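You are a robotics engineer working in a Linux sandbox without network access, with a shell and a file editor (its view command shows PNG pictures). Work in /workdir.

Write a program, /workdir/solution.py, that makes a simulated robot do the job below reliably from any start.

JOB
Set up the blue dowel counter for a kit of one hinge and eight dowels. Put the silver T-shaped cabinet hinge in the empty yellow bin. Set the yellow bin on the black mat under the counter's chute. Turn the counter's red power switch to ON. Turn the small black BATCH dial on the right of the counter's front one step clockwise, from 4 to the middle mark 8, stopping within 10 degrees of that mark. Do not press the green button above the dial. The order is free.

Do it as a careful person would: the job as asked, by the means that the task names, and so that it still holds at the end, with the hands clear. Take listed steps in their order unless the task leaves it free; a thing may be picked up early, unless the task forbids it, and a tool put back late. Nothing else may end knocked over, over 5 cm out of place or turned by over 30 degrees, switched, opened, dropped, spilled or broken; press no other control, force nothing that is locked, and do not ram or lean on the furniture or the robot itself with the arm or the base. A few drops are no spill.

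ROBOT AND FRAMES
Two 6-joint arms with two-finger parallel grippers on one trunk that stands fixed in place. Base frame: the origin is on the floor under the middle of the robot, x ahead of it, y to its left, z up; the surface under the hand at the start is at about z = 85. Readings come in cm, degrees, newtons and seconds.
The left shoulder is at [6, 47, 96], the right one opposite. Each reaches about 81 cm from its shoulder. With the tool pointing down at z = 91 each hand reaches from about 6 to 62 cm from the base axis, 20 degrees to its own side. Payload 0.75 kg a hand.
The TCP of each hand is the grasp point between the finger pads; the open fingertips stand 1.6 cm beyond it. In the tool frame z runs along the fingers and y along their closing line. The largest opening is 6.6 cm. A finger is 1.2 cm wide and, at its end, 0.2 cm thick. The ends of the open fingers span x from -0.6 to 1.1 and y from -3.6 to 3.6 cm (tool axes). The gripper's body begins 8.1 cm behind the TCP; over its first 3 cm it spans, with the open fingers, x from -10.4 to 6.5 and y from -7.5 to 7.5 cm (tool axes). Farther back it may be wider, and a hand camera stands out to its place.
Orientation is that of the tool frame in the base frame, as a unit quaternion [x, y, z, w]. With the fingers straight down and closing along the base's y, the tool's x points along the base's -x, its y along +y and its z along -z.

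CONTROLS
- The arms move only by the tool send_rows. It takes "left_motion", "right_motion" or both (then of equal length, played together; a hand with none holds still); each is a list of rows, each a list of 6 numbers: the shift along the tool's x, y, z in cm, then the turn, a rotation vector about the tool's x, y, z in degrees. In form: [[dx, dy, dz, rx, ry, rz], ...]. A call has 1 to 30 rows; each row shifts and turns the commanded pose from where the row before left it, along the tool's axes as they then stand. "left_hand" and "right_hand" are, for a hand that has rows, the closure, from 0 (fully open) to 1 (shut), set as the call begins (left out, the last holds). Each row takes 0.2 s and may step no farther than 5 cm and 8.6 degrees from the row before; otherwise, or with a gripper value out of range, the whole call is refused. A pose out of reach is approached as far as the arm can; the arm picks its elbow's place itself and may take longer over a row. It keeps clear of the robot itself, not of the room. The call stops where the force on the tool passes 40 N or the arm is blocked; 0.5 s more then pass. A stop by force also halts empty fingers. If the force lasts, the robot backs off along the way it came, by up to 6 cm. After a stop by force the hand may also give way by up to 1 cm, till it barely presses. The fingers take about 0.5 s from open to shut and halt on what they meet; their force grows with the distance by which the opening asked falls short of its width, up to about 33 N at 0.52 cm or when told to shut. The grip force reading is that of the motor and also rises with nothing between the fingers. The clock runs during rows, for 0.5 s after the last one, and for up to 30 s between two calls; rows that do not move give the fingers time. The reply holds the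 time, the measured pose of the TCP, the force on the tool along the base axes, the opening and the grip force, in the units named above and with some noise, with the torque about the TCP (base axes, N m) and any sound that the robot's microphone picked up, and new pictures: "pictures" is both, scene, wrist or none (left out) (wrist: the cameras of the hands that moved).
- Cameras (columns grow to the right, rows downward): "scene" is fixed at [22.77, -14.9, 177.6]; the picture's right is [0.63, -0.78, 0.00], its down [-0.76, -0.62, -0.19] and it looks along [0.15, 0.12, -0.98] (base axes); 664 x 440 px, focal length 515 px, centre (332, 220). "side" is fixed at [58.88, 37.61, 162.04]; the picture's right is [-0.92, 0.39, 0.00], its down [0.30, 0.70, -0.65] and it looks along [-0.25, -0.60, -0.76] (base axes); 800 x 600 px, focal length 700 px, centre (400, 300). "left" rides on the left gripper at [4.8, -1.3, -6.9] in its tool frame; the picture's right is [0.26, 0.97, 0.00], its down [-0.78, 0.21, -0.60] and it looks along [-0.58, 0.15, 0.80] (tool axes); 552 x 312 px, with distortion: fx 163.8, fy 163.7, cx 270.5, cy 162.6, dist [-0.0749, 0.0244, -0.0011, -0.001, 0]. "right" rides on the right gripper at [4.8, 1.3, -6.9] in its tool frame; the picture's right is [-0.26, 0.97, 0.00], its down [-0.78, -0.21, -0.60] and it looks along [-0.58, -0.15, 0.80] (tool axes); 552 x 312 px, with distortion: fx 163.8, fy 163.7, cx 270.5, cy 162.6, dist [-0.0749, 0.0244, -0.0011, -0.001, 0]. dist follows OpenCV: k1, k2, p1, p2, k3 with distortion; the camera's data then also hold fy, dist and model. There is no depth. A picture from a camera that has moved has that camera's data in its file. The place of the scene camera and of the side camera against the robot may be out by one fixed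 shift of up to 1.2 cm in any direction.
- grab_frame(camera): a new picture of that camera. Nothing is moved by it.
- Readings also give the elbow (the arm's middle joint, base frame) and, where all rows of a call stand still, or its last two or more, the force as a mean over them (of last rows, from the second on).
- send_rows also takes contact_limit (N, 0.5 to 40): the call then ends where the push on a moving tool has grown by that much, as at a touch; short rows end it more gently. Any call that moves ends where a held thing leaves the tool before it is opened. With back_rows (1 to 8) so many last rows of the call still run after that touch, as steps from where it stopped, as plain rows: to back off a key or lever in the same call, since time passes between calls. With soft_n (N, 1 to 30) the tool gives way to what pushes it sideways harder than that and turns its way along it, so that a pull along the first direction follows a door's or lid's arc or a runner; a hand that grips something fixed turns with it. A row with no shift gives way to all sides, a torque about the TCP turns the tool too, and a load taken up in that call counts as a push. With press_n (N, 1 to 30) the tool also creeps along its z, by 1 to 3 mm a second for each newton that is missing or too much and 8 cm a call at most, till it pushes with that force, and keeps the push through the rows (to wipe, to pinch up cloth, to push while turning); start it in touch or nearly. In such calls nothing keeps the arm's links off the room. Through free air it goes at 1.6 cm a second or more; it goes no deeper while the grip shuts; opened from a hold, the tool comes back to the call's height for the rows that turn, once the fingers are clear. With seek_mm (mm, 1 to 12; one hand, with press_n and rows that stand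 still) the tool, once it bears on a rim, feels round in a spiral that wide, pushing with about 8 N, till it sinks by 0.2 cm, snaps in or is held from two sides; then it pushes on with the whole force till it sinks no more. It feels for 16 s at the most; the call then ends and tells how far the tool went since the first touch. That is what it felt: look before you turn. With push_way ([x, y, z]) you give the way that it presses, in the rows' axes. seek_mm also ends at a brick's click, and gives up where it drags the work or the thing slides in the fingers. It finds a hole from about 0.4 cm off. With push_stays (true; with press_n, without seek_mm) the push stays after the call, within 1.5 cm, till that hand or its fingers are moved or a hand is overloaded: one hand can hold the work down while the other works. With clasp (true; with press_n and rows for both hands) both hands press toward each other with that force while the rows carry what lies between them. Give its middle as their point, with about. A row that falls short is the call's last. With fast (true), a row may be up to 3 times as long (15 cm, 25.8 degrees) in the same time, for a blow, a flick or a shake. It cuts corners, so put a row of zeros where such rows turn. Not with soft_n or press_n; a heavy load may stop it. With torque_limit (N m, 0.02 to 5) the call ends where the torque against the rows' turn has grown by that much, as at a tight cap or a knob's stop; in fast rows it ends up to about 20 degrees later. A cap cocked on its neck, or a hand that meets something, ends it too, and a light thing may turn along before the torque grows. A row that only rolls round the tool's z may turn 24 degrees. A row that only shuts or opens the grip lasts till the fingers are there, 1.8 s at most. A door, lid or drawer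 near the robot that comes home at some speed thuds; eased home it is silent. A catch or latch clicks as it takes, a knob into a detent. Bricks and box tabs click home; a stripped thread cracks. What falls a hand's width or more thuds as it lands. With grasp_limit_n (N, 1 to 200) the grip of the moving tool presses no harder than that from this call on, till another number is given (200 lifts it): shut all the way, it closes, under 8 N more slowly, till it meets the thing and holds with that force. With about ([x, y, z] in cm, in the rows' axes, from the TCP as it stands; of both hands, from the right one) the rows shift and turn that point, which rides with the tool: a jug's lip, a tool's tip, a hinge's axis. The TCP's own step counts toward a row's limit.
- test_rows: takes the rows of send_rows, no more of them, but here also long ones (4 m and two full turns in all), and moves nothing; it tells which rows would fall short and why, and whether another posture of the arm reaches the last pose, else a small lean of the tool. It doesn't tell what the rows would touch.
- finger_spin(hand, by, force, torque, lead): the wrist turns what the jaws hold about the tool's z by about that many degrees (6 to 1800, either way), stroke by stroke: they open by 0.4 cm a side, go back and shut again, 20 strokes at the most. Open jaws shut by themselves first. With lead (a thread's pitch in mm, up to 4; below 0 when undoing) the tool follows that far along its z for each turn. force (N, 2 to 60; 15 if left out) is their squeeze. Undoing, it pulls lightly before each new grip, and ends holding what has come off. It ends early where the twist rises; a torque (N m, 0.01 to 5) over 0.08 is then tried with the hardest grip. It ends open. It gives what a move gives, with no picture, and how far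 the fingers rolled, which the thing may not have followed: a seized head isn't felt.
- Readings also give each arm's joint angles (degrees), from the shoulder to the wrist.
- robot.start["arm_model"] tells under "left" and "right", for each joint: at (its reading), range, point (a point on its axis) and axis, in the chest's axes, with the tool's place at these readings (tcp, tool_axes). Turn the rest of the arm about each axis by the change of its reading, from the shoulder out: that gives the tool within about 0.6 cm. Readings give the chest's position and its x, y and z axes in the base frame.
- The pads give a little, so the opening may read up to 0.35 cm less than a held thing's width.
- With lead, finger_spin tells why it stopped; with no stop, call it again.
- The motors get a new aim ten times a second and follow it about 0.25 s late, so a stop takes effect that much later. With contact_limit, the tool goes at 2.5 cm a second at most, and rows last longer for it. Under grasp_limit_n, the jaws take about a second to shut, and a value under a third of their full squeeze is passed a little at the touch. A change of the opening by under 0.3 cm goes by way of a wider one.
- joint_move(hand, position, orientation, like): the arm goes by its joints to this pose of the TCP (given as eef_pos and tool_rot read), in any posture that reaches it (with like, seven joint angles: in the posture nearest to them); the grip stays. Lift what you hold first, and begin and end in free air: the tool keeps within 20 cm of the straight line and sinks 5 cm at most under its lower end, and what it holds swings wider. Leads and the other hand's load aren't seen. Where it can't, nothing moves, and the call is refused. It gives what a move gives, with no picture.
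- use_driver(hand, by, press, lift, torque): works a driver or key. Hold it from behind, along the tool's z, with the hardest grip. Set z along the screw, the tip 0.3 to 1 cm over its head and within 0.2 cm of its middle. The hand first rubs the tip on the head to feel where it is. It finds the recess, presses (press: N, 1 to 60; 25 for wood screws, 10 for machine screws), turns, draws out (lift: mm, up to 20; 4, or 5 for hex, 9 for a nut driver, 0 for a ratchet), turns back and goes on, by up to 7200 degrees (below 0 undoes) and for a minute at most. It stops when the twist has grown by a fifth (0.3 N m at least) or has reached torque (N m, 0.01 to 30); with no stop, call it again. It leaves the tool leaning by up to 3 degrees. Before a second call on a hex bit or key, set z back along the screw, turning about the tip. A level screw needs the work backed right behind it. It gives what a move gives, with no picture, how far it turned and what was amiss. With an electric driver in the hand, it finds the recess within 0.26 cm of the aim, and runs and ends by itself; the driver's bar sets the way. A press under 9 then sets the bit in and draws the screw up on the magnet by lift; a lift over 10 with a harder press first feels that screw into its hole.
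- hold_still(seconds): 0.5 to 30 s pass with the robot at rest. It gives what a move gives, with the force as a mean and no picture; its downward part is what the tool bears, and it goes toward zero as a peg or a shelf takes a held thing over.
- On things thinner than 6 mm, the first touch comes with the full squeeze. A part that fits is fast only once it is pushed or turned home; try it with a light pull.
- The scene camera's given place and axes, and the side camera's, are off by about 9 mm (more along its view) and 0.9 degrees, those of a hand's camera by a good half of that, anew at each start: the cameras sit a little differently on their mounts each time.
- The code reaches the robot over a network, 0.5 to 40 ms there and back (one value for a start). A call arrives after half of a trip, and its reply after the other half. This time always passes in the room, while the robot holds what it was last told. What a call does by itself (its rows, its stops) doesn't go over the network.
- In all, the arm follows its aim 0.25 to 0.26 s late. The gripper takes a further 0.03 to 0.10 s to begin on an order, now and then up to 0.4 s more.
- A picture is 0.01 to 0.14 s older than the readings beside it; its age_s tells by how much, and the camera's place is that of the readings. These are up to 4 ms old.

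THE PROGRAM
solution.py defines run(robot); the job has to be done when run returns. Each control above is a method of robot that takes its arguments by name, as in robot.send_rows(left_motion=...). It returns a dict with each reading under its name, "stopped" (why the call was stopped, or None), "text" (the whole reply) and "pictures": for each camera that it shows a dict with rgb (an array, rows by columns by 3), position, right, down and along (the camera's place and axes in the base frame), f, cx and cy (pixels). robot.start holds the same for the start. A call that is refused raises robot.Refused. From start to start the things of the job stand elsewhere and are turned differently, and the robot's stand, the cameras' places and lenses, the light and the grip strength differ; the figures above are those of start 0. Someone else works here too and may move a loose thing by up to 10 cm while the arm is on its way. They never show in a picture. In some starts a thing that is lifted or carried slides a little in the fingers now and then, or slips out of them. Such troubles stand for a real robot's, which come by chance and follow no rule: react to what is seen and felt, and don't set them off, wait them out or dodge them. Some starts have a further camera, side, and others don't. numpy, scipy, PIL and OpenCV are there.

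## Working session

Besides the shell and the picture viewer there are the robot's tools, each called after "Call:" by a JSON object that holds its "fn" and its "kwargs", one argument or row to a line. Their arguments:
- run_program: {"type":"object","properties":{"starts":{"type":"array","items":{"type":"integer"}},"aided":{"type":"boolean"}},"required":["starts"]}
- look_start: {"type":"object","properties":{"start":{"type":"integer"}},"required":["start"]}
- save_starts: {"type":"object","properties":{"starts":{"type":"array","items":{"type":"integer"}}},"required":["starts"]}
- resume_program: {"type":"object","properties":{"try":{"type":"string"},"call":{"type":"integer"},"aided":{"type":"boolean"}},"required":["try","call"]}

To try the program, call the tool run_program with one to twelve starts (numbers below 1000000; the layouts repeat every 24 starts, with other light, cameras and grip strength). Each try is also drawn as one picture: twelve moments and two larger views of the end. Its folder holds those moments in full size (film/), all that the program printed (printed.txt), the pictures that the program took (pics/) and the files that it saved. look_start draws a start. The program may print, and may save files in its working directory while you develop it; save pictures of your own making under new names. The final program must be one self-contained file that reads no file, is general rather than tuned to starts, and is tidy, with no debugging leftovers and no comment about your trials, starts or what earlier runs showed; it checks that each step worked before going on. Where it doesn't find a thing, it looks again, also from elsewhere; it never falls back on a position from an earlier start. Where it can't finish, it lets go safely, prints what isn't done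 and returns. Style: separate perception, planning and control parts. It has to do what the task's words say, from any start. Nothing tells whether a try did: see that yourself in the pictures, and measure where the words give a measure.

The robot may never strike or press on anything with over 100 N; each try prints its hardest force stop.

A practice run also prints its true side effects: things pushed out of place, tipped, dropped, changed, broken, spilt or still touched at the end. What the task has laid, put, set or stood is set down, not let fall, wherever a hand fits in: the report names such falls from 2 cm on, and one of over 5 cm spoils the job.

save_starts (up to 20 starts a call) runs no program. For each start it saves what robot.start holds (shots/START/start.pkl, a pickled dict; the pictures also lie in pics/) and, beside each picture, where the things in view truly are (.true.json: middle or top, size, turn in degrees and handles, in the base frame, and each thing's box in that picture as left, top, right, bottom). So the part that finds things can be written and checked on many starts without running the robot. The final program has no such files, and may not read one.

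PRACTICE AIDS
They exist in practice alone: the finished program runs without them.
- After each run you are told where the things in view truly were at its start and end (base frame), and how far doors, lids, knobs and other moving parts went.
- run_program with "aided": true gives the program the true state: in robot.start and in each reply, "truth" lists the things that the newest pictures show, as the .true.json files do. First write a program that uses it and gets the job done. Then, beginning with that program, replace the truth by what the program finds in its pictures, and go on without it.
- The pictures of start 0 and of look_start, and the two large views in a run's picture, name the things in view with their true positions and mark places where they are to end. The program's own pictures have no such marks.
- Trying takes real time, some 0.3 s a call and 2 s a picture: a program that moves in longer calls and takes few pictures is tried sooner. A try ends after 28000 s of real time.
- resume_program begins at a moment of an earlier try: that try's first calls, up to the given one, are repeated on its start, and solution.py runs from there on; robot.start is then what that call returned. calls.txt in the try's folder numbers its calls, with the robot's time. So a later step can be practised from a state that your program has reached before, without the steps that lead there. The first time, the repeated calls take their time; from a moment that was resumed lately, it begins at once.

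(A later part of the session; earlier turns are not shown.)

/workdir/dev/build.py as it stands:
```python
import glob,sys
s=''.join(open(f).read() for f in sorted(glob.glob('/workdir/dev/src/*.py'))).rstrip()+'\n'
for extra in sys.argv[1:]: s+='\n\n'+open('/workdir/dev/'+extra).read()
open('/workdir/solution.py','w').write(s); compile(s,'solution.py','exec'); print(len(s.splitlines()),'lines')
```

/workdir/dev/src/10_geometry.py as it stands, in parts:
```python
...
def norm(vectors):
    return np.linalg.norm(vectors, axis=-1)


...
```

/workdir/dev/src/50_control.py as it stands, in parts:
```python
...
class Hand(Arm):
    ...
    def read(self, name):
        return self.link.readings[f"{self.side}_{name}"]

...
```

View /workdir/runs/007_start1/film.png

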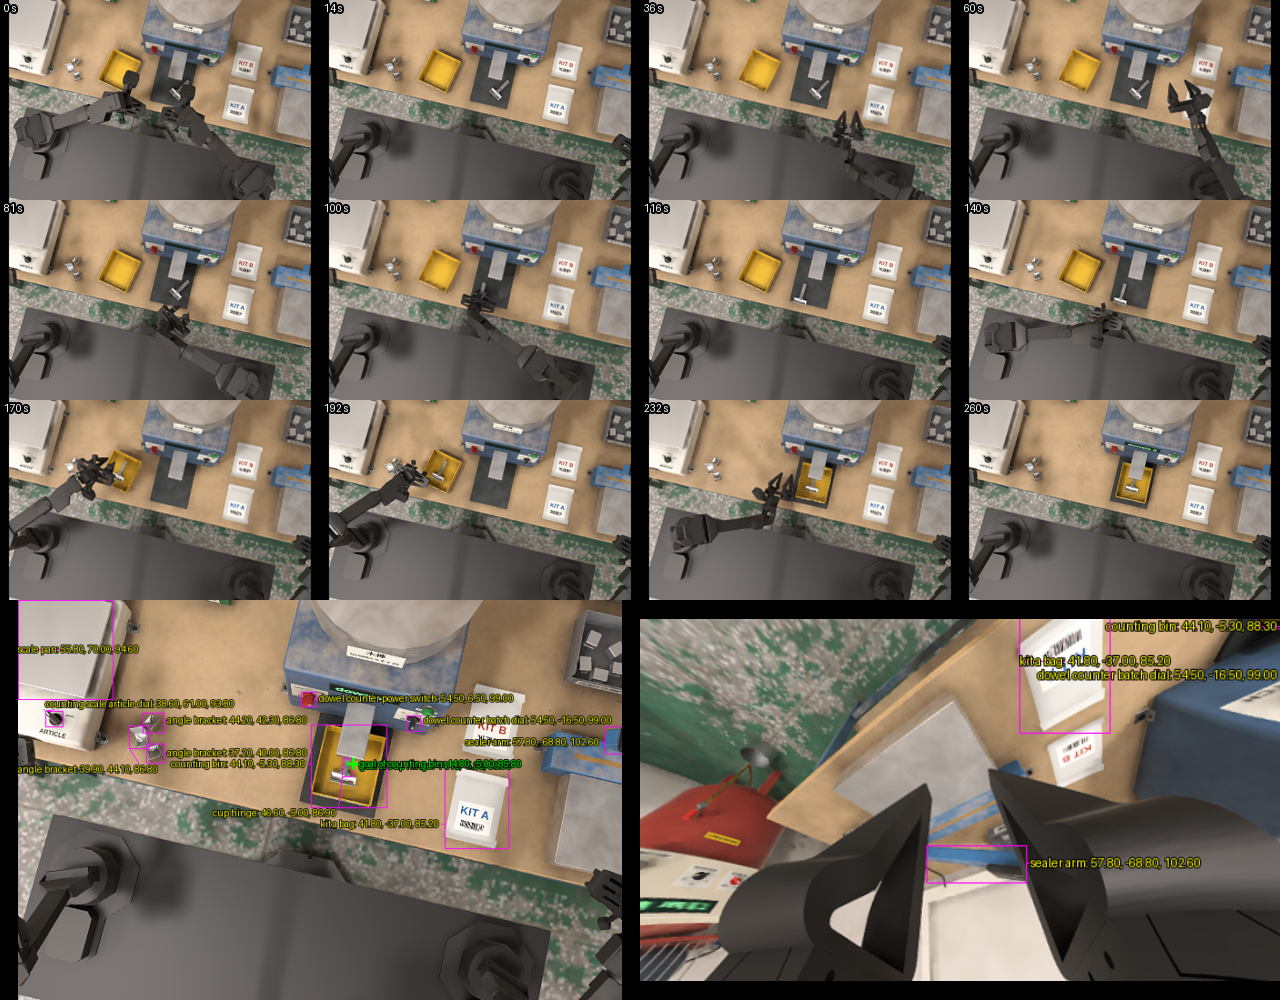

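```bash
cd /workdir && awk '/look #35/,/bin \[41/' runs/007_start1/dev.txt | cut -c1-200; for s in 0 5 20; do grep -h "  bin \[" runs/007_start$s/dev.txt | sed -e 's/.*true//' -e 's/ [0-9.]*s$//' | uniq | tr '\n' ';'; echo; done
```

```text
  look #35 l sup 1.00 n 43 surprise 0.19 0.7 ok True left [0.19 0.64] st [-0.4  0.5 -0.   0.  -0.2 -0.1 -0.1 -0.  -0.4 -5.4]
  bin [35, 36, 37] [-11.68  25.82   0.  ] -13 true [-11.9  25.5   2.5] 168 1.7s
  hinge [-15.8   3.8   0.8] 179 sc 0.69 true [-15.8   3.8   1.5] 176 0.7s
  adapt the hinge left cost 1.2 z [ 0.36 -0.01 -0.93] y [-0.02 -1.    0.  ] goal [-9.54 25.33  0.4 ] 167
   t149 l follow 4 at [-18.8   3.9   4.8] err [0.14 0.04 0.24] 0.4 dq [ 0.1  0.2  0.1  0.1 -0.1 -0.1] F [1.0, -3.9, 6.9] trim [ 0.1  0.1  0.1  0.1 -0.1 -0.1]
   t150 l follow 1 at [-19.2   3.8   4.3] err [-0.21 -0.04 -0.24] 0.3 dq [-0.2  0.1 -0.6  0.   0.5 -0. ] F [0.3, 0.9, 2.4] trim [-0.   0.1 -0.2  0.1  0.2 -0.1]
   t151 l follow 1 at [-19.    3.8   4.6] err [ 0.02 -0.04  0.1 ] 0.3 dq [ 0.1 -0.   0.3 -0.4 -0.2  0.4] F [-11.6, 21.4, -2.6] trim [ 0.   0.1 -0.1 -0.1  0.1  0.1]
   t152 l follow 3 at [-18.4   3.9   3.4] err [0.11 0.04 0.16] 0.3 dq [ 0.1 -0.   0.4 -0.1 -0.5  0. ] F [0.8, -2.9, 4.9] trim [ 0.1  0.1  0.2 -0.2 -0.2  0.1]
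   t154 l follow 4 at [-18.2   3.8   2.6] err [ 0.04 -0.03  0.6 ] 0.5 dq [-0.1  0.5  0.1  0.3 -0.3 -0.3] F [1.7, -7.8, 13.4] trim [ 0.1  0.1  0.2 -0.2 -0.2  0.1]
   l grip 0 gap 1.61 f 32.5 F [-3.9, 5.0, 9.1]
   t160 l follow 25 at [-12.   25.8   8.3] err [-0.12 -0.07 -0.04] 0.1 dq [-0.2  0.1 -0.2  0.   0.2 -0. ] F [12.9, -11.0, -1.2] trim [-0.   0.1  0.1 -0.2 -0.1  0.1]
  look #38 l sup 0.99 n 85 surprise 0.85 1.6 ok True left [0.75 1.25] st [-0.8  0.7  0.1  0.2 -0.8 -0.1  0.2  0.4 -1.3 -6. ]
  bin [38, 39, 40] [-11.74  25.72  -0.  ] -13 true [-11.9  25.5   2.5] 168 1.8s
   t165 l follow 7 at [-12.   25.9   3.1] err [-0.03  0.05 -0.02] 0.0 dq [ 0.   0.1 -0.2  0.   0.1  0. ] F [2.5, -2.5, 5.9] trim [-0.   0.1  0.1 -0.2 -0.1  0.1]
   t166 l follow 4 at [-11.9  25.9   2. ] err [0.05 0.03 0.14] 0.3 dq [ 0.   0.2 -0.2  0.2  0.2 -0.2] F [3.4, -1.9, 10.1] trim [-0.   0.1  0.1 -0.2 -0.1  0.1]
   l grip 3.2 gap 3.19 f 0.0 F [-1.4, 2.8, 6.5]
   t169 l follow 5 at [-13.4  26.3   6.3] err [ 0.1  -0.02  0.14] 0.4 dq [ 0.1  0.1  0.1 -0.2  0.1  0.5] F [11.7, -7.6, -4.5] trim [ 0.1  0.2  0.1 -0.3 -0.   0.4]
   t178 l swing 2 to [-20. -30. 100.  -0.  95.   0.] at [-28.1  60.   31. ] dq [-0.3 -0.1  0.   0.4  0.  -0.3]
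  bin [41, 42] [-11.8   25.24  -0.  ] -13 true [-12.   25.    2.5] 168 1.4s
 [-10.9  24.3   2.5] -10; [-11.   24.4   2.5] -10; [-11.2   0.    3.3] 0;
 [-1.4 30.1  2.5] 121; [-11.   -0.1   3.3] -179;
 [-13.8  20.1   2.5] -178; [-13.9  20.5   2.5] -179; [-11.   -0.2   3.3] 179;
```

```bash
cd /workdir/dev && cat > noside.py <<'E'
_run2 = run
def run(robot):
    robot.start['pictures'].pop('side', None)
    _run2(robot)
E
cat > summ.py <<'E'
import sys,re,glob,numpy as np
for f in sorted(glob.glob(f'/workdir/runs/{sys.argv[1]}*/dev.txt')):
    L=open(f).read().splitlines(); print('==',f.split('/')[3],L[-1][:60])
    def v(s): return np.array([float(x) for x in s.split()])
    eb=[];eh=[]
    for l in L:
        m=re.match(r'  (bin|hinge) (?:\[[\d, ]*\] )?\[(.*?)\] (-?\d+) (?:sc (\S+) )?true \[(.*?)\] (-?\d+)',l)
        if m:
            d=np.linalg.norm((v(m[2])-v(m[5]))[:2]); p=180 if m[1]=='bin' else 360; a=abs((int(m[3])-int(m[6])+p/2)%p-p/2)
            (eb if m[1]=='bin' else eh).append(f'{d:.1f}'+(f'/{a:.0f}' if a>4 else '')+(f'({m[4][1:]})' if m[4] and float(m[4])<.6 else ''))
        elif re.match(r'  (bin|hinge) ',l): (eb if l[2]=='b' else eh).append('None')
        if 'SETBACK' in l or 'Error' in l or 'ok False' in l or 'thud' in l or 'adapt NONE' in l: print('  ',l.strip()[:150])
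    print('   plans',' '.join(re.sub(r' plan the (\w+): the (\w)\w+ (\w)\w+ cost (\S+).*',r'\2\3\4',l) for l in L if re.match(r' plan the (hinge|bin):',l)),
      '| knobs',' '.join(l.split()[-1] for l in L if l.startswith('  knob')),'| gaps',' '.join(l.split()[4] for l in L if ' grip 0 ' in l))
    print('   bin',' '.join(eb),'| hinge',' '.join(eh))
E
python summ.py 007; python build.py devlog.py noside.py
```

```text
== 007_start0 cpu 45.561961865 cams ['scene', 'right', 'left', 'side']
   plans hl6.6 hl6.4 br7.2 | knobs -60.5 0.5 -47.0 42.0 | gaps 1.03 1.6 0.23 1.1
   bin 0.5 0.5 0.4 0.5 0.4 0.5 0.3 0.5 0.2 0.2 | hinge 0.1 0.1 0.1 0.1 0.4 0.7 0.5 0.2 0.2
== 007_start1 cpu 50.250059 cams ['scene', 'right', 'left', 'side']
   plans hr17.2 hl1.7 hl1.9 bl2.5 | knobs -59.0 2.5 -47.5 44.0 | gaps 1.06 1.61 1.61 0.22 1.1
   bin 0.3 0.3 0.3 0.3 0.3 0.3 0.3 0.4 0.3 0.3 0.3 0.3 0.1 0.1 | hinge 0.2 0.2 0.2 0.2 0.2 0.2 0.0 0.5 0.2 0.4 1.4(.59) 1.4(.59)
== 007_start20 cpu 91.63235759 cams ['scene', 'right', 'left', 'side']
   adapt NONE
   adapt NONE
   plans hr9.4 hr7.1 hl2.3 hl2.8 bl6.2 br6.5 | knobs -59.0 2.5 -43.0 45.5 | gaps 1.05 1.6 1.6 0.23 1.07
   bin 1.7/89 1.7/89 0.4 0.4 0.3 0.2 0.5 0.3 0.4 0.5 1.8/90 0.3 0.8 0.3 0.4 0.4 | hinge 0.4 0.3 0.3 0.3 0.1 0.5 0.5 0.3 0.1 0.4 0.5 0.4 0.5 0.5
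== 007_start5 cpu 44.289248494 cams ['scene', 'right', 'left', 'side']
   plans hl5.1 hl5.1 bl8.0 | knobs -58.0 1.5 -46.5 46.0 | gaps 1.04 1.8 0.24 1.08
   bin 0.5 0.5 0.5 0.5 0.6 0.5 0.5 0.6 0.3 0.3 | hinge 0.4 0.4 0.2 0.3 0.1 0.4 0.5 0.2 0.2
1692 lines
```

Call:
{"fn": "run_program", "kwargs": {
  "starts": [50,51,54,56,58,62,66,67,70,71],
  "aided": true
}}

```text
start 50: the program ran to its end; ended at 247 s after 193 calls; force stops 0; side effects: none; picture: runs/008_start50/film.png
truly, at the start (base frame, cm): cup hinge middle [42.8, -14.2, 86.5], turned 120.0 degrees; counting bin middle [43.2, 3.0, 87.5], turned 37.0 degrees; dowel counter mat top [44.8, -20.0, 85.8], turned -90.0 degrees; dowel counter power switch middle [54.5, -8.5, 99.0], turned to 0.0 degrees (shut 0.0, open 90.0); dowel counter batch dial middle [54.5, -31.5, 99.0], turned to 0.0 degrees (shut 0.0, open 120.0); dowel counter count button middle [54.8, -33.0, 107.5], slid to -0.0 (shut 0.0, open 0.5); angle bracket middle [37.2, 25.0, 86.8], turned -147.0 degrees; cup hinge cup middle [45.5, -18.7, 86.5], turned to -0.0 degrees (shut 0.0, open 100.0); angle bracket middle [44.2, 27.3, 86.8], turned -115.0 degrees; angle bracket middle [39.9, 29.1, 86.8], turned 25.0 degrees; kit a bag middle [41.8, -52.0, 85.2]; counting scale article dial middle [38.6, 46.0, 93.8], turned to 0.0 degrees (shut 0.0, open 120.0)
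truly, at the end (base frame, cm): cup hinge middle [44.2, -22.0, 86.9], turned -101.0 degrees; counting bin middle [44.5, -20.3, 88.3], turned 89.0 degrees; dowel counter mat top [44.8, -20.0, 85.8], turned -90.0 degrees; dowel counter power switch middle [54.5, -8.5, 99.0], turned to 90.0 degrees (shut 0.0, open 90.0); dowel counter batch dial middle [54.5, -31.5, 99.0], turned to 60.4 degrees (shut 0.0, open 120.0); kit a bag middle [41.8, -52.0, 85.2]; dowel counter count button middle [54.8, -33.0, 107.5], slid to -0.0 (shut 0.0, open 0.5); angle bracket middle [39.9, 29.1, 86.8], turned 25.0 degrees; sealer arm middle [57.8, -83.8, 102.6], turned to -0.0 degrees (shut 0.0, open 24.0); angle bracket middle [37.2, 25.0, 86.8], turned -147.0 degrees; angle bracket middle [44.2, 27.3, 86.8], turned -115.0 degrees
truly, parts that move: dowel counter power switch turns from 0 (shut) to 90 (open) degrees: 0 at the start, 0 to 90 on the way, 90 at the end; dowel counter batch dial turns from 0 (shut) to 120 (open) degrees: 0 at the start, 0 to 60.4 on the way, 60.4 at the end; dowel counter count button slides from 0 (shut) to 5 (open) mm: -0 at the start, -0 to -0 on the way, -0 at the end; cup hinge cup turns from 0 (shut) to 100 (open) degrees: -0 at the start, -0 to -0 on the way, 0 at the end; counting scale article dial turns from 0 (shut) to 120 (open) degrees: 0 at the start, 0 to 0 on the way, 0 at the end; counting scale tare button slides from 0 (shut) to 5 (open) mm: -0 at the start, -0 to -0 on the way, -0 at the end; scale pan slides from -3 (shut) to 14 (open) mm: -0 at the start, -0 to -0 on the way, -0 at the end; sealer arm turns from 0 (shut) to 24 (open) degrees: -0 at the start, -0 to -0 on the way, -0 at the end
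Done: turn the batch dial to 8
Done: put the hinge in the bin
Done: set the bin on the mat
Done: turn the power switch on

start 51: the program ran to its end; ended at 260 s after 186 calls; force stops 0; side effects: none; picture: runs/008_start51/film.png
truly, at the start (base frame, cm): cup hinge middle [42.3, -4.6, 86.5], turned -115.0 degrees; counting bin middle [47.8, 19.7, 87.5], turned 1.0 degrees; dowel counter mat top [44.8, -5.0, 85.8], turned -90.0 degrees; dowel counter power switch middle [54.5, 6.5, 99.0], turned to 0.0 degrees (shut 0.0, open 90.0); dowel counter batch dial middle [54.5, -16.5, 99.0], turned to 0.0 degrees (shut 0.0, open 120.0); dowel counter count button middle [54.8, -18.0, 107.5], slid to -0.0 (shut 0.0, open 0.5); cup hinge cup middle [44.5, 0.2, 86.5], turned to -0.0 degrees (shut 0.0, open 100.0); kit a bag middle [41.8, -37.0, 85.2]; angle bracket middle [37.2, 40.0, 86.8], turned -147.0 degrees; angle bracket middle [44.2, 42.3, 86.8], turned -115.0 degrees; angle bracket middle [39.9, 44.1, 86.8], turned 25.0 degrees
truly, at the end (base frame, cm): cup hinge middle [45.8, -5.9, 86.9], turned -40.0 degrees; counting bin middle [44.7, -4.9, 88.3], turned 90.0 degrees; dowel counter mat top [44.8, -5.0, 85.8], turned -90.0 degrees; dowel counter power switch middle [54.5, 6.5, 99.0], turned to 89.8 degrees (shut 0.0, open 90.0); dowel counter batch dial middle [54.5, -16.5, 99.0], turned to 59.7 degrees (shut 0.0, open 120.0); counting scale article dial middle [38.6, 61.0, 93.8], turned to 0.0 degrees (shut 0.0, open 120.0); angle bracket middle [39.9, 44.1, 86.8], turned 25.0 degrees; angle bracket middle [37.2, 40.0, 86.8], turned -147.0 degrees; sealer arm middle [57.8, -68.8, 102.6], turned to -0.0 degrees (shut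 0.0, open 24.0); angle bracket middle [44.2, 42.3, 86.8], turned -115.0 degrees; scale pan middle [55.8, 70.0, 94.6], slid to -0.0 (shut -0.3, open 1.4); kit a bag middle [41.8, -37.0, 85.2]
truly, parts that move: dowel counter power switch turns from 0 (shut) to 90 (open) degrees: 0 at the start, 0 to 89.9 on the way, 89.8 at the end; dowel counter batch dial turns from 0 (shut) to 120 (open) degrees: 0 at the start, 0 to 59.7 on the way, 59.7 at the end; dowel counter count button slides from 0 (shut) to 5 (open) mm: -0 at the start, -0 to -0 on the way, -0 at the end; cup hinge cup turns from 0 (shut) to 100 (open) degrees: -0 at the start, -0 to -0 on the way, -0 at the end; counting scale article dial turns from 0 (shut) to 120 (open) degrees: 0 at the start, 0 to 0 on the way, 0 at the end; scale pan slides from -3 (shut) to 14 (open) mm: -0 at the start, -0 to -0 on the way, -0 at the end; counting scale tare button slides from 0 (shut) to 5 (open) mm: -0 at the start, -0 to -0 on the way, -0 at the end; sealer arm turns from 0 (shut) to 24 (open) degrees: -0 at the start, -0 to -0 on the way, -0 at the end
Done: turn the batch dial to 8
Done: put the hinge in the bin
Done: set the bin on the mat
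Done: turn the power switch on

start 54: the program ran to its end; ended at 455 s after 335 calls; force stops 1, the hardest at 40 N; side effects: none; picture: runs/008_start54/film.png
truly, at the start (base frame, cm): cup hinge middle [50.7, -14.3, 86.5], turned 177.0 degrees; counting bin middle [47.9, 9.8, 87.5], turned -30.0 degrees; dowel counter mat top [54.8, -15.0, 85.8], turned -90.0 degrees; dowel counter power switch middle [64.5, -3.5, 99.0], turned to 0.0 degrees (shut 0.0, open 90.0); dowel counter batch dial middle [64.5, -26.5, 99.0], turned to 0.0 degrees (shut 0.0, open 120.0); angle bracket middle [47.2, 30.0, 86.8], turned -147.0 degrees; dowel counter count button middle [64.8, -28.0, 107.5], slid to -0.0 (shut 0.0, open 0.5); cup hinge cup middle [56.0, -14.6, 86.5], turned to -0.0 degrees (shut 0.0, open 100.0); angle bracket middle [54.2, 32.3, 86.8], turned -115.0 degrees; angle bracket middle [49.9, 34.1, 86.8], turned 25.0 degrees; kit a bag middle [51.8, -47.0, 85.2]
truly, at the end (base frame, cm): cup hinge middle [52.5, -13.9, 86.9], turned -180.0 degrees; counting bin middle [54.5, -14.7, 88.3], turned -90.0 degrees; dowel counter mat top [54.8, -15.0, 85.8], turned -90.0 degrees; dowel counter power switch middle [64.5, -3.5, 99.0], turned to 90.0 degrees (shut 0.0, open 90.0); dowel counter batch dial middle [64.5, -26.5, 99.0], turned to 60.2 degrees (shut 0.0, open 120.0); kit a bag middle [51.8, -47.0, 85.2]; angle bracket middle [49.9, 34.1, 86.8], turned 25.0 degrees; angle bracket middle [47.2, 30.0, 86.8], turned -147.0 degrees
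truly, parts that move: dowel counter power switch turns from 0 (shut) to 90 (open) degrees: 0 at the start, 0 to 90 on the way, 90 at the end; dowel counter batch dial turns from 0 (shut) to 120 (open) degrees: 0 at the start, 0 to 60.2 on the way, 60.2 at the end; dowel counter count button slides from 0 (shut) to 5 (open) mm: -0 at the start, -0 to -0 on the way, -0 at the end; cup hinge cup turns from 0 (shut) to 100 (open) degrees: -0 at the start, -0 to -0 on the way, 0 at the end; scale pan slides from -3 (shut) to 14 (open) mm: -0 at the start, -0 to -0 on the way, -0 at the end; sealer arm turns from 0 (shut) to 24 (open) degrees: -0 at the start, -0 to -0 on the way, -0 at the end; counting scale article dial turns from 0 (shut) to 120 (open) degrees: 0 at the start, 0 to 0 on the way, 0 at the end; counting scale tare button slides from 0 (shut) to 5 (open) mm: -0 at the start, -0 to -0 on the way, -0 at the end
Setback: the right arm stopped: stopped in row 1 (right hand): the force on the tool passed its limit at 40 N (the readings are from after the stop); the commanded pose is now the measured one.
Setback: the left arm stopped: stopped in row 16 (left hand): the held thing left the tool; the commanded pose is now the measured one.
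Done: turn the batch dial to 8
Done: put the hinge in the bin
Done: set the bin on the mat
Done: turn the power switch on

start 56: the program ran to its end; ended at 210 s after 157 calls; force stops 0; side effects: none; picture: runs/008_start56/film.png
truly, at the start (base frame, cm): cup hinge middle [45.0, 5.0, 86.5], turned -169.0 degrees; counting bin middle [54.6, 26.3, 87.5], turned -169.0 degrees; dowel counter mat top [49.8, 0.0, 85.8], turned -90.0 degrees; dowel counter power switch middle [59.4, 11.5, 99.0], turned to 0.0 degrees (shut 0.0, open 90.0); dowel counter batch dial middle [59.5, -11.5, 99.0], turned to 0.0 degrees (shut 0.0, open 120.0); dowel counter count button middle [59.8, -13.0, 107.5], slid to -0.0 (shut 0.0, open 0.5); cup hinge cup middle [50.2, 6.0, 86.5], turned to -0.0 degrees (shut 0.0, open 100.0); angle bracket middle [42.1, 45.0, 86.8], turned -147.0 degrees; kit a bag middle [46.8, -32.0, 85.2]; angle bracket middle [49.2, 47.3, 86.8], turned -115.0 degrees; angle bracket middle [44.9, 49.1, 86.8], turned 25.0 degrees
truly, at the end (base frame, cm): cup hinge middle [48.6, -2.5, 86.9], turned -99.0 degrees; counting bin middle [49.8, -0.4, 88.3], turned -89.0 degrees; dowel counter mat top [49.8, 0.0, 85.8], turned -90.0 degrees; dowel counter power switch middle [59.4, 11.5, 99.0], turned to 90.0 degrees (shut 0.0, open 90.0); dowel counter batch dial middle [59.5, -11.5, 99.0], turned to 60.0 degrees (shut 0.0, open 120.0); counting scale article dial middle [43.6, 66.0, 93.8], turned to 0.0 degrees (shut 0.0, open 120.0); angle bracket middle [42.1, 45.0, 86.8], turned -147.0 degrees; angle bracket middle [44.9, 49.1, 86.8], turned 25.0 degrees; angle bracket middle [49.2, 47.3, 86.8], turned -115.0 degrees; sealer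 arm middle [62.8, -63.8, 102.6], turned to -0.0 degrees (shut 0.0, open 24.0); counting scale tare button middle [43.8, 85.0, 93.5], slid to -0.0 (shut 0.0, open 0.5); kit a bag middle [46.8, -32.0, 85.2]; scale pan middle [60.8, 75.0, 94.6], slid to -0.0 (shut -0.3, open 1.4)
truly, parts that move: dowel counter power switch turns from 0 (shut) to 90 (open) degrees: 0 at the start, 0 to 90 on the way, 90 at the end; dowel counter batch dial turns from 0 (shut) to 120 (open) degrees: 0 at the start, 0 to 60 on the way, 60 at the end; dowel counter count button slides from 0 (shut) to 5 (open) mm: -0 at the start, -0 to -0 on the way, -0 at the end; cup hinge cup turns from 0 (shut) to 100 (open) degrees: -0 at the start, -0 to -0 on the way, 0 at the end; counting scale article dial turns from 0 (shut) to 120 (open) degrees: 0 at the start, 0 to 0 on the way, 0 at the end; counting scale tare button slides from 0 (shut) to 5 (open) mm: -0 at the start, -0 to -0 on the way, -0 at the end; scale pan slides from -3 (shut) to 14 (open) mm: -0 at the start, -0 to -0 on the way, -0 at the end; sealer arm turns from 0 (shut) to 24 (open) degrees: -0 at the start, -0 to -0 on the way, -0 at the end
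Done: turn the batch dial to 8
Done: put the hinge in the bin
Done: set the bin on the mat
Done: turn the power switch on

start 58: the program ran to its end; ended at 300 s after 236 calls; force stops 0; side effects: none; picture: runs/008_start58/film.png
truly, at the start (base frame, cm): cup hinge middle [47.7, 4.7, 86.5], turned -39.0 degrees; counting bin middle [47.1, 22.5, 87.5], turned 19.0 degrees; dowel counter mat top [49.8, 0.0, 85.8], turned -90.0 degrees; dowel counter power switch middle [59.5, 11.5, 99.0], turned to 0.0 degrees (shut 0.0, open 90.0); dowel counter batch dial middle [59.5, -11.5, 99.0], turned to 0.0 degrees (shut 0.0, open 120.0); cup hinge cup middle [43.6, 8.1, 86.5], turned to -0.0 degrees (shut 0.0, open 100.0); angle bracket middle [42.2, 45.0, 86.8], turned -147.0 degrees; dowel counter count button middle [59.8, -13.0, 107.5], slid to -0.0 (shut 0.0, open 0.5); angle bracket middle [49.2, 47.3, 86.8], turned -115.0 degrees; angle bracket middle [44.9, 49.1, 86.8], turned 25.0 degrees; kit a bag middle [46.8, -32.0, 85.2]
truly, at the end (base frame, cm): cup hinge middle [49.4, -2.3, 86.9], turned -99.0 degrees; counting bin middle [49.7, -0.2, 88.3], turned 90.0 degrees; dowel counter mat top [49.8, 0.0, 85.8], turned -90.0 degrees; dowel counter power switch middle [59.5, 11.5, 99.0], turned to 90.0 degrees (shut 0.0, open 90.0); dowel counter batch dial middle [59.5, -11.5, 99.0], turned to 60.3 degrees (shut 0.0, open 120.0); angle bracket middle [42.2, 45.0, 86.8], turned -147.0 degrees; angle bracket middle [44.9, 49.1, 86.8], turned 25.0 degrees; angle bracket middle [49.2, 47.3, 86.8], turned -115.0 degrees; sealer arm middle [62.8, -63.8, 102.6], turned to -0.0 degrees (shut 0.0, open 24.0); kit a bag middle [46.8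, -32.0, 85.2]
truly, parts that move: dowel counter power switch turns from 0 (shut) to 90 (open) degrees: 0 at the start, 0 to 90 on the way, 90 at the end; dowel counter batch dial turns from 0 (shut) to 120 (open) degrees: 0 at the start, 0 to 60.3 on the way, 60.3 at the end; cup hinge cup turns from 0 (shut) to 100 (open) degrees: -0 at the start, -0 to -0 on the way, 0 at the end; dowel counter count button slides from 0 (shut) to 5 (open) mm: -0 at the start, -0 to -0 on the way, -0 at the end; counting scale article dial turns from 0 (shut) to 120 (open) degrees: 0 at the start, 0 to 0 on the way, 0 at the end; counting scale tare button slides from 0 (shut) to 5 (open) mm: -0 at the start, -0 to -0 on the way, -0 at the end; scale pan slides from -3 (shut) to 14 (open) mm: -0 at the start, -0 to -0 on the way, -0 at the end; sealer arm turns from 0 (shut) to 24 (open) degrees: -0 at the start, -0 to -0 on the way, -0 at the end
Setback: the hinge or its goal isn't seen where the hand can get at it.
Setback: the right arm stopped: stopped in row 11 (right hand): the held thing left the tool; the commanded pose is now the measured one.
Done: turn the batch dial to 8
Done: put the hinge in the bin
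Done: set the bin on the mat
Done: turn the power switch on

start 62: the program ran to its end; ended at 218 s after 173 calls; force stops 0; side effects: none; picture: runs/008_start62/film.png
truly, at the start (base frame, cm): cup hinge middle [38.8, -12.9, 86.5], turned -47.0 degrees; counting bin middle [46.2, 9.7, 87.5], turned -25.0 degrees; dowel counter mat top [44.8, -15.0, 85.8], turned -90.0 degrees; dowel counter power switch middle [54.5, -3.5, 99.0], turned to 0.0 degrees (shut 0.0, open 90.0); dowel counter batch dial middle [54.5, -26.5, 99.0], turned to 0.0 degrees (shut 0.0, open 120.0); dowel counter count button middle [54.8, -28.0, 107.5], slid to -0.0 (shut 0.0, open 0.5); cup hinge cup middle [35.2, -9.1, 86.5], turned to -0.0 degrees (shut 0.0, open 100.0); angle bracket middle [37.2, 30.0, 86.8], turned -147.0 degrees; angle bracket middle [44.2, 32.3, 86.8], turned -115.0 degrees; angle bracket middle [39.9, 34.1, 86.8], turned 25.0 degrees; kit a bag middle [41.8, -47.0, 85.2]
truly, at the end (base frame, cm): cup hinge middle [44.8, -17.6, 87.0], turned -81.0 degrees; counting bin middle [44.5, -15.1, 88.3], turned -90.0 degrees; dowel counter mat top [44.8, -15.0, 85.8], turned -90.0 degrees; dowel counter power switch middle [54.5, -3.5, 99.0], turned to 90.0 degrees (shut 0.0, open 90.0); dowel counter batch dial middle [54.5, -26.5, 99.0], turned to 60.1 degrees (shut 0.0, open 120.0); kit a bag middle [41.8, -47.0, 85.2]; scale pan middle [55.8, 60.0, 94.6], slid to -0.0 (shut -0.3, open 1.4); angle bracket middle [39.9, 34.1, 86.8], turned 25.0 degrees; dowel counter count button middle [54.8, -28.0, 107.5], slid to -0.0 (shut 0.0, open 0.5); angle bracket middle [37.2, 30.0, 86.8], turned -147.0 degrees; sealer arm middle [57.8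, -78.8, 102.6], turned to -0.0 degrees (shut 0.0, open 24.0); angle bracket middle [44.2, 32.3, 86.8], turned -115.0 degrees
truly, parts that move: dowel counter power switch turns from 0 (shut) to 90 (open) degrees: 0 at the start, 0 to 90 on the way, 90 at the end; dowel counter batch dial turns from 0 (shut) to 120 (open) degrees: 0 at the start, 0 to 60.1 on the way, 60.1 at the end; dowel counter count button slides from 0 (shut) to 5 (open) mm: -0 at the start, -0 to -0 on the way, -0 at the end; cup hinge cup turns from 0 (shut) to 100 (open) degrees: -0 at the start, -0 to 2.1 on the way, 2.1 at the end; scale pan slides from -3 (shut) to 14 (open) mm: -0 at the start, -0 to -0 on the way, -0 at the end; sealer arm turns from 0 (shut) to 24 (open) degrees: -0 at the start, -0 to -0 on the way, -0 at the end; counting scale tare button slides from 0 (shut) to 5 (open) mm: -0 at the start, -0 to -0 on the way, -0 at the end
Done: turn the batch dial to 8
Done: put the hinge in the bin
Done: set the bin on the mat
Done: turn the power switch on

start 66: the program ran to its end; ended at 239 s after 176 calls; force stops 0; side effects: none; picture: runs/008_start66/film.png
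truly, at the start (base frame, cm): cup hinge middle [50.8, -10.8, 86.5], turned -144.0 degrees; counting bin middle [47.4, 14.5, 87.5], turned 158.0 degrees; dowel counter mat top [54.8, -5.0, 85.8], turned -90.0 degrees; dowel counter power switch middle [64.5, 6.5, 99.0], turned to 0.0 degrees (shut 0.0, open 90.0); dowel counter batch dial middle [64.5, -16.5, 99.0], turned to 0.0 degrees (shut 0.0, open 120.0); sealer arm middle [67.8, -68.8, 102.6], turned to -0.0 degrees (shut 0.0, open 24.0); cup hinge cup middle [55.1, -7.7, 86.5], turned to -0.0 degrees (shut 0.0, open 100.0); angle bracket middle [47.2, 40.0, 86.8], turned -147.0 degrees
truly, at the end (base frame, cm): cup hinge middle [57.5, -5.6, 86.9], turned 2.0 degrees; counting bin middle [55.2, -5.2, 88.3], turned 91.0 degrees; dowel counter mat top [54.8, -5.0, 85.8], turned -90.0 degrees; dowel counter power switch middle [64.5, 6.5, 99.0], turned to 89.5 degrees (shut 0.0, open 90.0); dowel counter batch dial middle [64.5, -16.5, 99.0], turned to 59.6 degrees (shut 0.0, open 120.0); counting scale article dial middle [48.6, 61.0, 93.8], turned to 0.0 degrees (shut 0.0, open 120.0); angle bracket middle [47.2, 40.0, 86.8], turned -147.0 degrees; angle bracket middle [49.9, 44.1, 86.8], turned 25.0 degrees; counting scale tare button middle [48.8, 80.0, 93.5], slid to -0.0 (shut 0.0, open 0.5); angle bracket middle [54.2, 42.3, 86.8], turned -115.0 degrees; kit a bag middle [51.8, -37.0, 85.2]; sealer arm middle [67.8, -68.8, 102.6], turned to -0.0 degrees (shut 0.0, open 24.0)
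truly, parts that move: dowel counter power switch turns from 0 (shut) to 90 (open) degrees: 0 at the start, 0 to 89.5 on the way, 89.5 at the end; dowel counter batch dial turns from 0 (shut) to 120 (open) degrees: 0 at the start, 0 to 59.6 on the way, 59.6 at the end; sealer arm turns from 0 (shut) to 24 (open) degrees: -0 at the start, -0 to -0 on the way, -0 at the end; cup hinge cup turns from 0 (shut) to 100 (open) degrees: -0 at the start, -0 to -0 on the way, 0 at the end; counting scale article dial turns from 0 (shut) to 120 (open) degrees: 0 at the start, 0 to 0 on the way, 0 at the end; counting scale tare button slides from 0 (shut) to 5 (open) mm: -0 at the start, -0 to -0 on the way, -0 at the end; dowel counter count button slides from 0 (shut) to 5 (open) mm: -0 at the start, -0 to -0 on the way, -0 at the end; scale pan slides from -3 (shut) to 14 (open) mm: -0 at the start, -0 to -0 on the way, -0 at the end
Setback: the hinge isn't in the fingers.
Done: turn the batch dial to 8
Done: put the hinge in the bin
Done: set the bin on the mat
Done: turn the power switch on

start 67: the program ran to its end; ended at 314 s after 202 calls; force stops 0; side effects: none; picture: runs/008_start67/film.png
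truly, at the start (base frame, cm): cup hinge middle [44.4, -31.1, 86.5], turned 34.0 degrees; counting bin middle [44.1, -4.2, 87.5], turned 110.0 degrees; dowel counter mat top [44.8, -25.0, 85.8], turned -90.0 degrees; dowel counter power switch middle [54.5, -13.5, 99.0], turned to 0.0 degrees (shut 0.0, open 90.0); dowel counter batch dial middle [54.5, -36.5, 99.0], turned to 0.0 degrees (shut 0.0, open 120.0); counting scale article dial middle [38.6, 41.0, 93.8], turned to 0.0 degrees (shut 0.0, open 120.0); counting scale tare button middle [38.8, 60.0, 93.5], slid to -0.0 (shut 0.0, open 0.5); scale pan middle [55.8, 50.0, 94.6], slid to -0.0 (shut -0.3, open 1.4); cup hinge cup middle [40.0, -34.0, 86.5], turned to -0.0 degrees (shut 0.0, open 100.0); dowel counter count button middle [54.8, -38.0, 107.5], slid to -0.0 (shut 0.0, open 0.5); angle bracket middle [39.9, 24.1, 86.8], turned 25.0 degrees; kit a bag middle [41.8, -57.0, 85.2]; angle bracket middle [44.2, 22.3, 86.8], turned -115.0 degrees; angle bracket middle [37.2, 20.0, 86.8], turned -147.0 degrees
truly, at the end (base frame, cm): cup hinge middle [45.4, -23.1, 86.9], turned 79.0 degrees; counting bin middle [44.8, -25.1, 88.3], turned 89.0 degrees; dowel counter mat top [44.8, -25.0, 85.8], turned -90.0 degrees; dowel counter power switch middle [54.5, -13.5, 99.0], turned to 90.0 degrees (shut 0.0, open 90.0); dowel counter batch dial middle [54.5, -36.5, 99.0], turned to 60.3 degrees (shut 0.0, open 120.0); counting scale tare button middle [38.8, 60.0, 93.5], slid to -0.0 (shut 0.0, open 0.5); counting scale article dial middle [38.6, 41.0, 93.8], turned to 0.0 degrees (shut 0.0, open 120.0); dowel counter count button middle [54.8, -38.0, 107.5], slid to -0.0 (shut 0.0, open 0.5); kit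 a bag middle [41.8, -57.0, 85.2]; scale pan middle [55.8, 50.0, 94.6], slid to -0.0 (shut -0.3, open 1.4); cup hinge cup middle [44.4, -28.3, 86.9], turned to 0.0 degrees (shut 0.0, open 100.0)
truly, parts that move: dowel counter power switch turns from 0 (shut) to 90 (open) degrees: 0 at the start, 0 to 90 on the way, 90 at the end; dowel counter batch dial turns from 0 (shut) to 120 (open) degrees: 0 at the start, 0 to 60.3 on the way, 60.3 at the end; counting scale article dial turns from 0 (shut) to 120 (open) degrees: 0 at the start, 0 to 0 on the way, 0 at the end; counting scale tare button slides from 0 (shut) to 5 (open) mm: -0 at the start, -0 to -0 on the way, -0 at the end; scale pan slides from -3 (shut) to 14 (open) mm: -0 at the start, -0 to -0 on the way, -0 at the end; cup hinge cup turns from 0 (shut) to 100 (open) degrees: -0 at the start, -0 to -0 on the way, 0 at the end; dowel counter count button slides from 0 (shut) to 5 (open) mm: -0 at the start, -0 to -0 on the way, -0 at the end; sealer arm turns from 0 (shut) to 24 (open) degrees: -0 at the start, -0 to -0 on the way, -0 at the end
Done: turn the batch dial to 8
Done: put the hinge in the bin
Done: set the bin on the mat
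Done: turn the power switch on

start 70: the program ran to its end; ended at 287 s after 217 calls; force stops 1, the hardest at 40 N; side effects: none; picture: runs/008_start70/film.png
truly, at the start (base frame, cm): cup hinge middle [40.3, -11.2, 86.5], turned -64.0 degrees; counting bin middle [48.8, 23.9, 87.5], turned -107.0 degrees; dowel counter mat top [44.8, -5.0, 85.8], turned -90.0 degrees; dowel counter power switch middle [54.5, 6.5, 99.0], turned to 0.0 degrees (shut 0.0, open 90.0); dowel counter batch dial middle [54.5, -16.5, 99.0], turned to 0.0 degrees (shut 0.0, open 120.0); cup hinge cup middle [37.9, -6.4, 86.5], turned to -0.0 degrees (shut 0.0, open 100.0); dowel counter count button middle [54.8, -18.0, 107.5], slid to -0.0 (shut 0.0, open 0.5); angle bracket middle [37.2, 40.0, 86.8], turned -147.0 degrees; kit a bag middle [41.8, -37.0, 85.2]; angle bracket middle [44.2, 42.3, 86.8], turned -115.0 degrees; angle bracket middle [39.9, 44.1, 86.8], turned 25.0 degrees
truly, at the end (base frame, cm): cup hinge middle [42.2, -6.1, 86.9], turned -163.0 degrees; counting bin middle [44.0, -5.4, 88.3], turned -90.0 degrees; dowel counter mat top [44.8, -5.0, 85.8], turned -90.0 degrees; dowel counter power switch middle [54.5, 6.5, 99.0], turned to 90.0 degrees (shut 0.0, open 90.0); dowel counter batch dial middle [54.5, -16.5, 99.0], turned to 59.7 degrees (shut 0.0, open 120.0); counting scale article dial middle [38.6, 61.0, 93.8], turned to 0.0 degrees (shut 0.0, open 120.0); angle bracket middle [39.9, 44.1, 86.8], turned 25.0 degrees; angle bracket middle [37.2, 40.0, 86.8], turned -147.0 degrees; sealer arm middle [57.8, -68.8, 102.6], turned to -0.0 degrees (shut 0.0, open 24.0); angle bracket middle [44.2, 42.3, 86.8], turned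 -115.0 degrees; scale pan middle [55.8, 70.0, 94.6], slid to -0.0 (shut -0.3, open 1.4); kit a bag middle [41.8, -37.0, 85.2]
truly, parts that move: dowel counter power switch turns from 0 (shut) to 90 (open) degrees: 0 at the start, 0 to 90 on the way, 90 at the end; dowel counter batch dial turns from 0 (shut) to 120 (open) degrees: 0 at the start, 0 to 59.7 on the way, 59.7 at the end; cup hinge cup turns from 0 (shut) to 100 (open) degrees: -0 at the start, -0 to -0 on the way, 0 at the end; dowel counter count button slides from 0 (shut) to 5 (open) mm: -0 at the start, -0 to -0 on the way, -0 at the end; counting scale article dial turns from 0 (shut) to 120 (open) degrees: 0 at the start, 0 to 0 on the way, 0 at the end; scale pan slides from -3 (shut) to 14 (open) mm: -0 at the start, -0 to -0 on the way, -0 at the end; counting scale tare button slides from 0 (shut) to 5 (open) mm: -0 at the start, -0 to -0 on the way, -0 at the end; sealer arm turns from 0 (shut) to 24 (open) degrees: -0 at the start, -0 to -0 on the way, -0 at the end
Setback: the left arm stopped: stopped in row 19 (left hand): the force on the tool passed its limit at 40 N (the readings are from after the stop); the commanded pose is now the measured one.
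Done: turn the batch dial to 8
Done: put the hinge in the bin
Done: set the bin on the mat
Done: turn the power switch on

start 71: the program ran to its end; ended at 358 s after 252 calls; force stops 0; side effects: none; picture: runs/008_start71/film.png
truly, at the start (base frame, cm): cup hinge middle [47.9, -4.6, 86.5], turned 99.0 degrees; counting bin middle [50.7, 21.1, 87.5], turned 25.0 degrees; dowel counter mat top [49.8, 0.0, 85.8], turned -90.0 degrees; dowel counter power switch middle [59.5, 11.5, 99.0], turned to 0.0 degrees (shut 0.0, open 90.0); dowel counter batch dial middle [59.5, -11.5, 99.0], turned to 0.0 degrees (shut 0.0, open 120.0); cup hinge cup middle [48.8, -9.8, 86.5], turned to -0.0 degrees (shut 0.0, open 100.0); dowel counter count button middle [59.8, -13.0, 107.5], slid to -0.0 (shut 0.0, open 0.5); angle bracket middle [42.2, 45.0, 86.8], turned -147.0 degrees; kit a bag middle [46.8, -32.0, 85.2]; angle bracket middle [49.2, 47.3, 86.8], turned -115.0 degrees; angle bracket middle [44.9, 49.1, 86.8], turned 25.0 degrees
truly, at the end (base frame, cm): cup hinge middle [49.7, -1.9, 86.9], turned -100.0 degrees; counting bin middle [49.6, -0.1, 88.3], turned 90.0 degrees; dowel counter mat top [49.8, 0.0, 85.8], turned -90.0 degrees; dowel counter power switch middle [59.5, 11.5, 99.0], turned to 89.9 degrees (shut 0.0, open 90.0); dowel counter batch dial middle [59.5, -11.5, 99.0], turned to 60.9 degrees (shut 0.0, open 120.0); counting scale article dial middle [43.6, 66.0, 93.8], turned to 0.0 degrees (shut 0.0, open 120.0); angle bracket middle [42.2, 45.0, 86.8], turned -147.0 degrees; angle bracket middle [44.9, 49.1, 86.8], turned 25.0 degrees; angle bracket middle [49.2, 47.3, 86.8], turned -115.0 degrees; sealer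 arm middle [62.8, -63.8, 102.6], turned to -0.0 degrees (shut 0.0, open 24.0); kit a bag middle [46.8, -32.0, 85.2]; scale pan middle [60.8, 75.0, 94.6], slid to -0.0 (shut -0.3, open 1.4)
truly, parts that move: dowel counter power switch turns from 0 (shut) to 90 (open) degrees: 0 at the start, 0 to 89.9 on the way, 89.9 at the end; dowel counter batch dial turns from 0 (shut) to 120 (open) degrees: 0 at the start, 0 to 60.9 on the way, 60.9 at the end; cup hinge cup turns from 0 (shut) to 100 (open) degrees: -0 at the start, -0 to -0 on the way, 0 at the end; dowel counter count button slides from 0 (shut) to 5 (open) mm: -0 at the start, -0 to -0 on the way, -0 at the end; counting scale article dial turns from 0 (shut) to 120 (open) degrees: 0 at the start, 0 to 0 on the way, 0 at the end; counting scale tare button slides from 0 (shut) to 5 (open) mm: -0 at the start, -0 to -0 on the way, -0 at the end; scale pan slides from -3 (shut) to 14 (open) mm: -0 at the start, -0 to -0 on the way, -0 at the end; sealer arm turns from 0 (shut) to 24 (open) degrees: -0 at the start, -0 to -0 on the way, -0 at the end
Done: turn the batch dial to 8
Done: put the hinge in the bin
Done: set the bin on the mat
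Done: turn the power switch on
```

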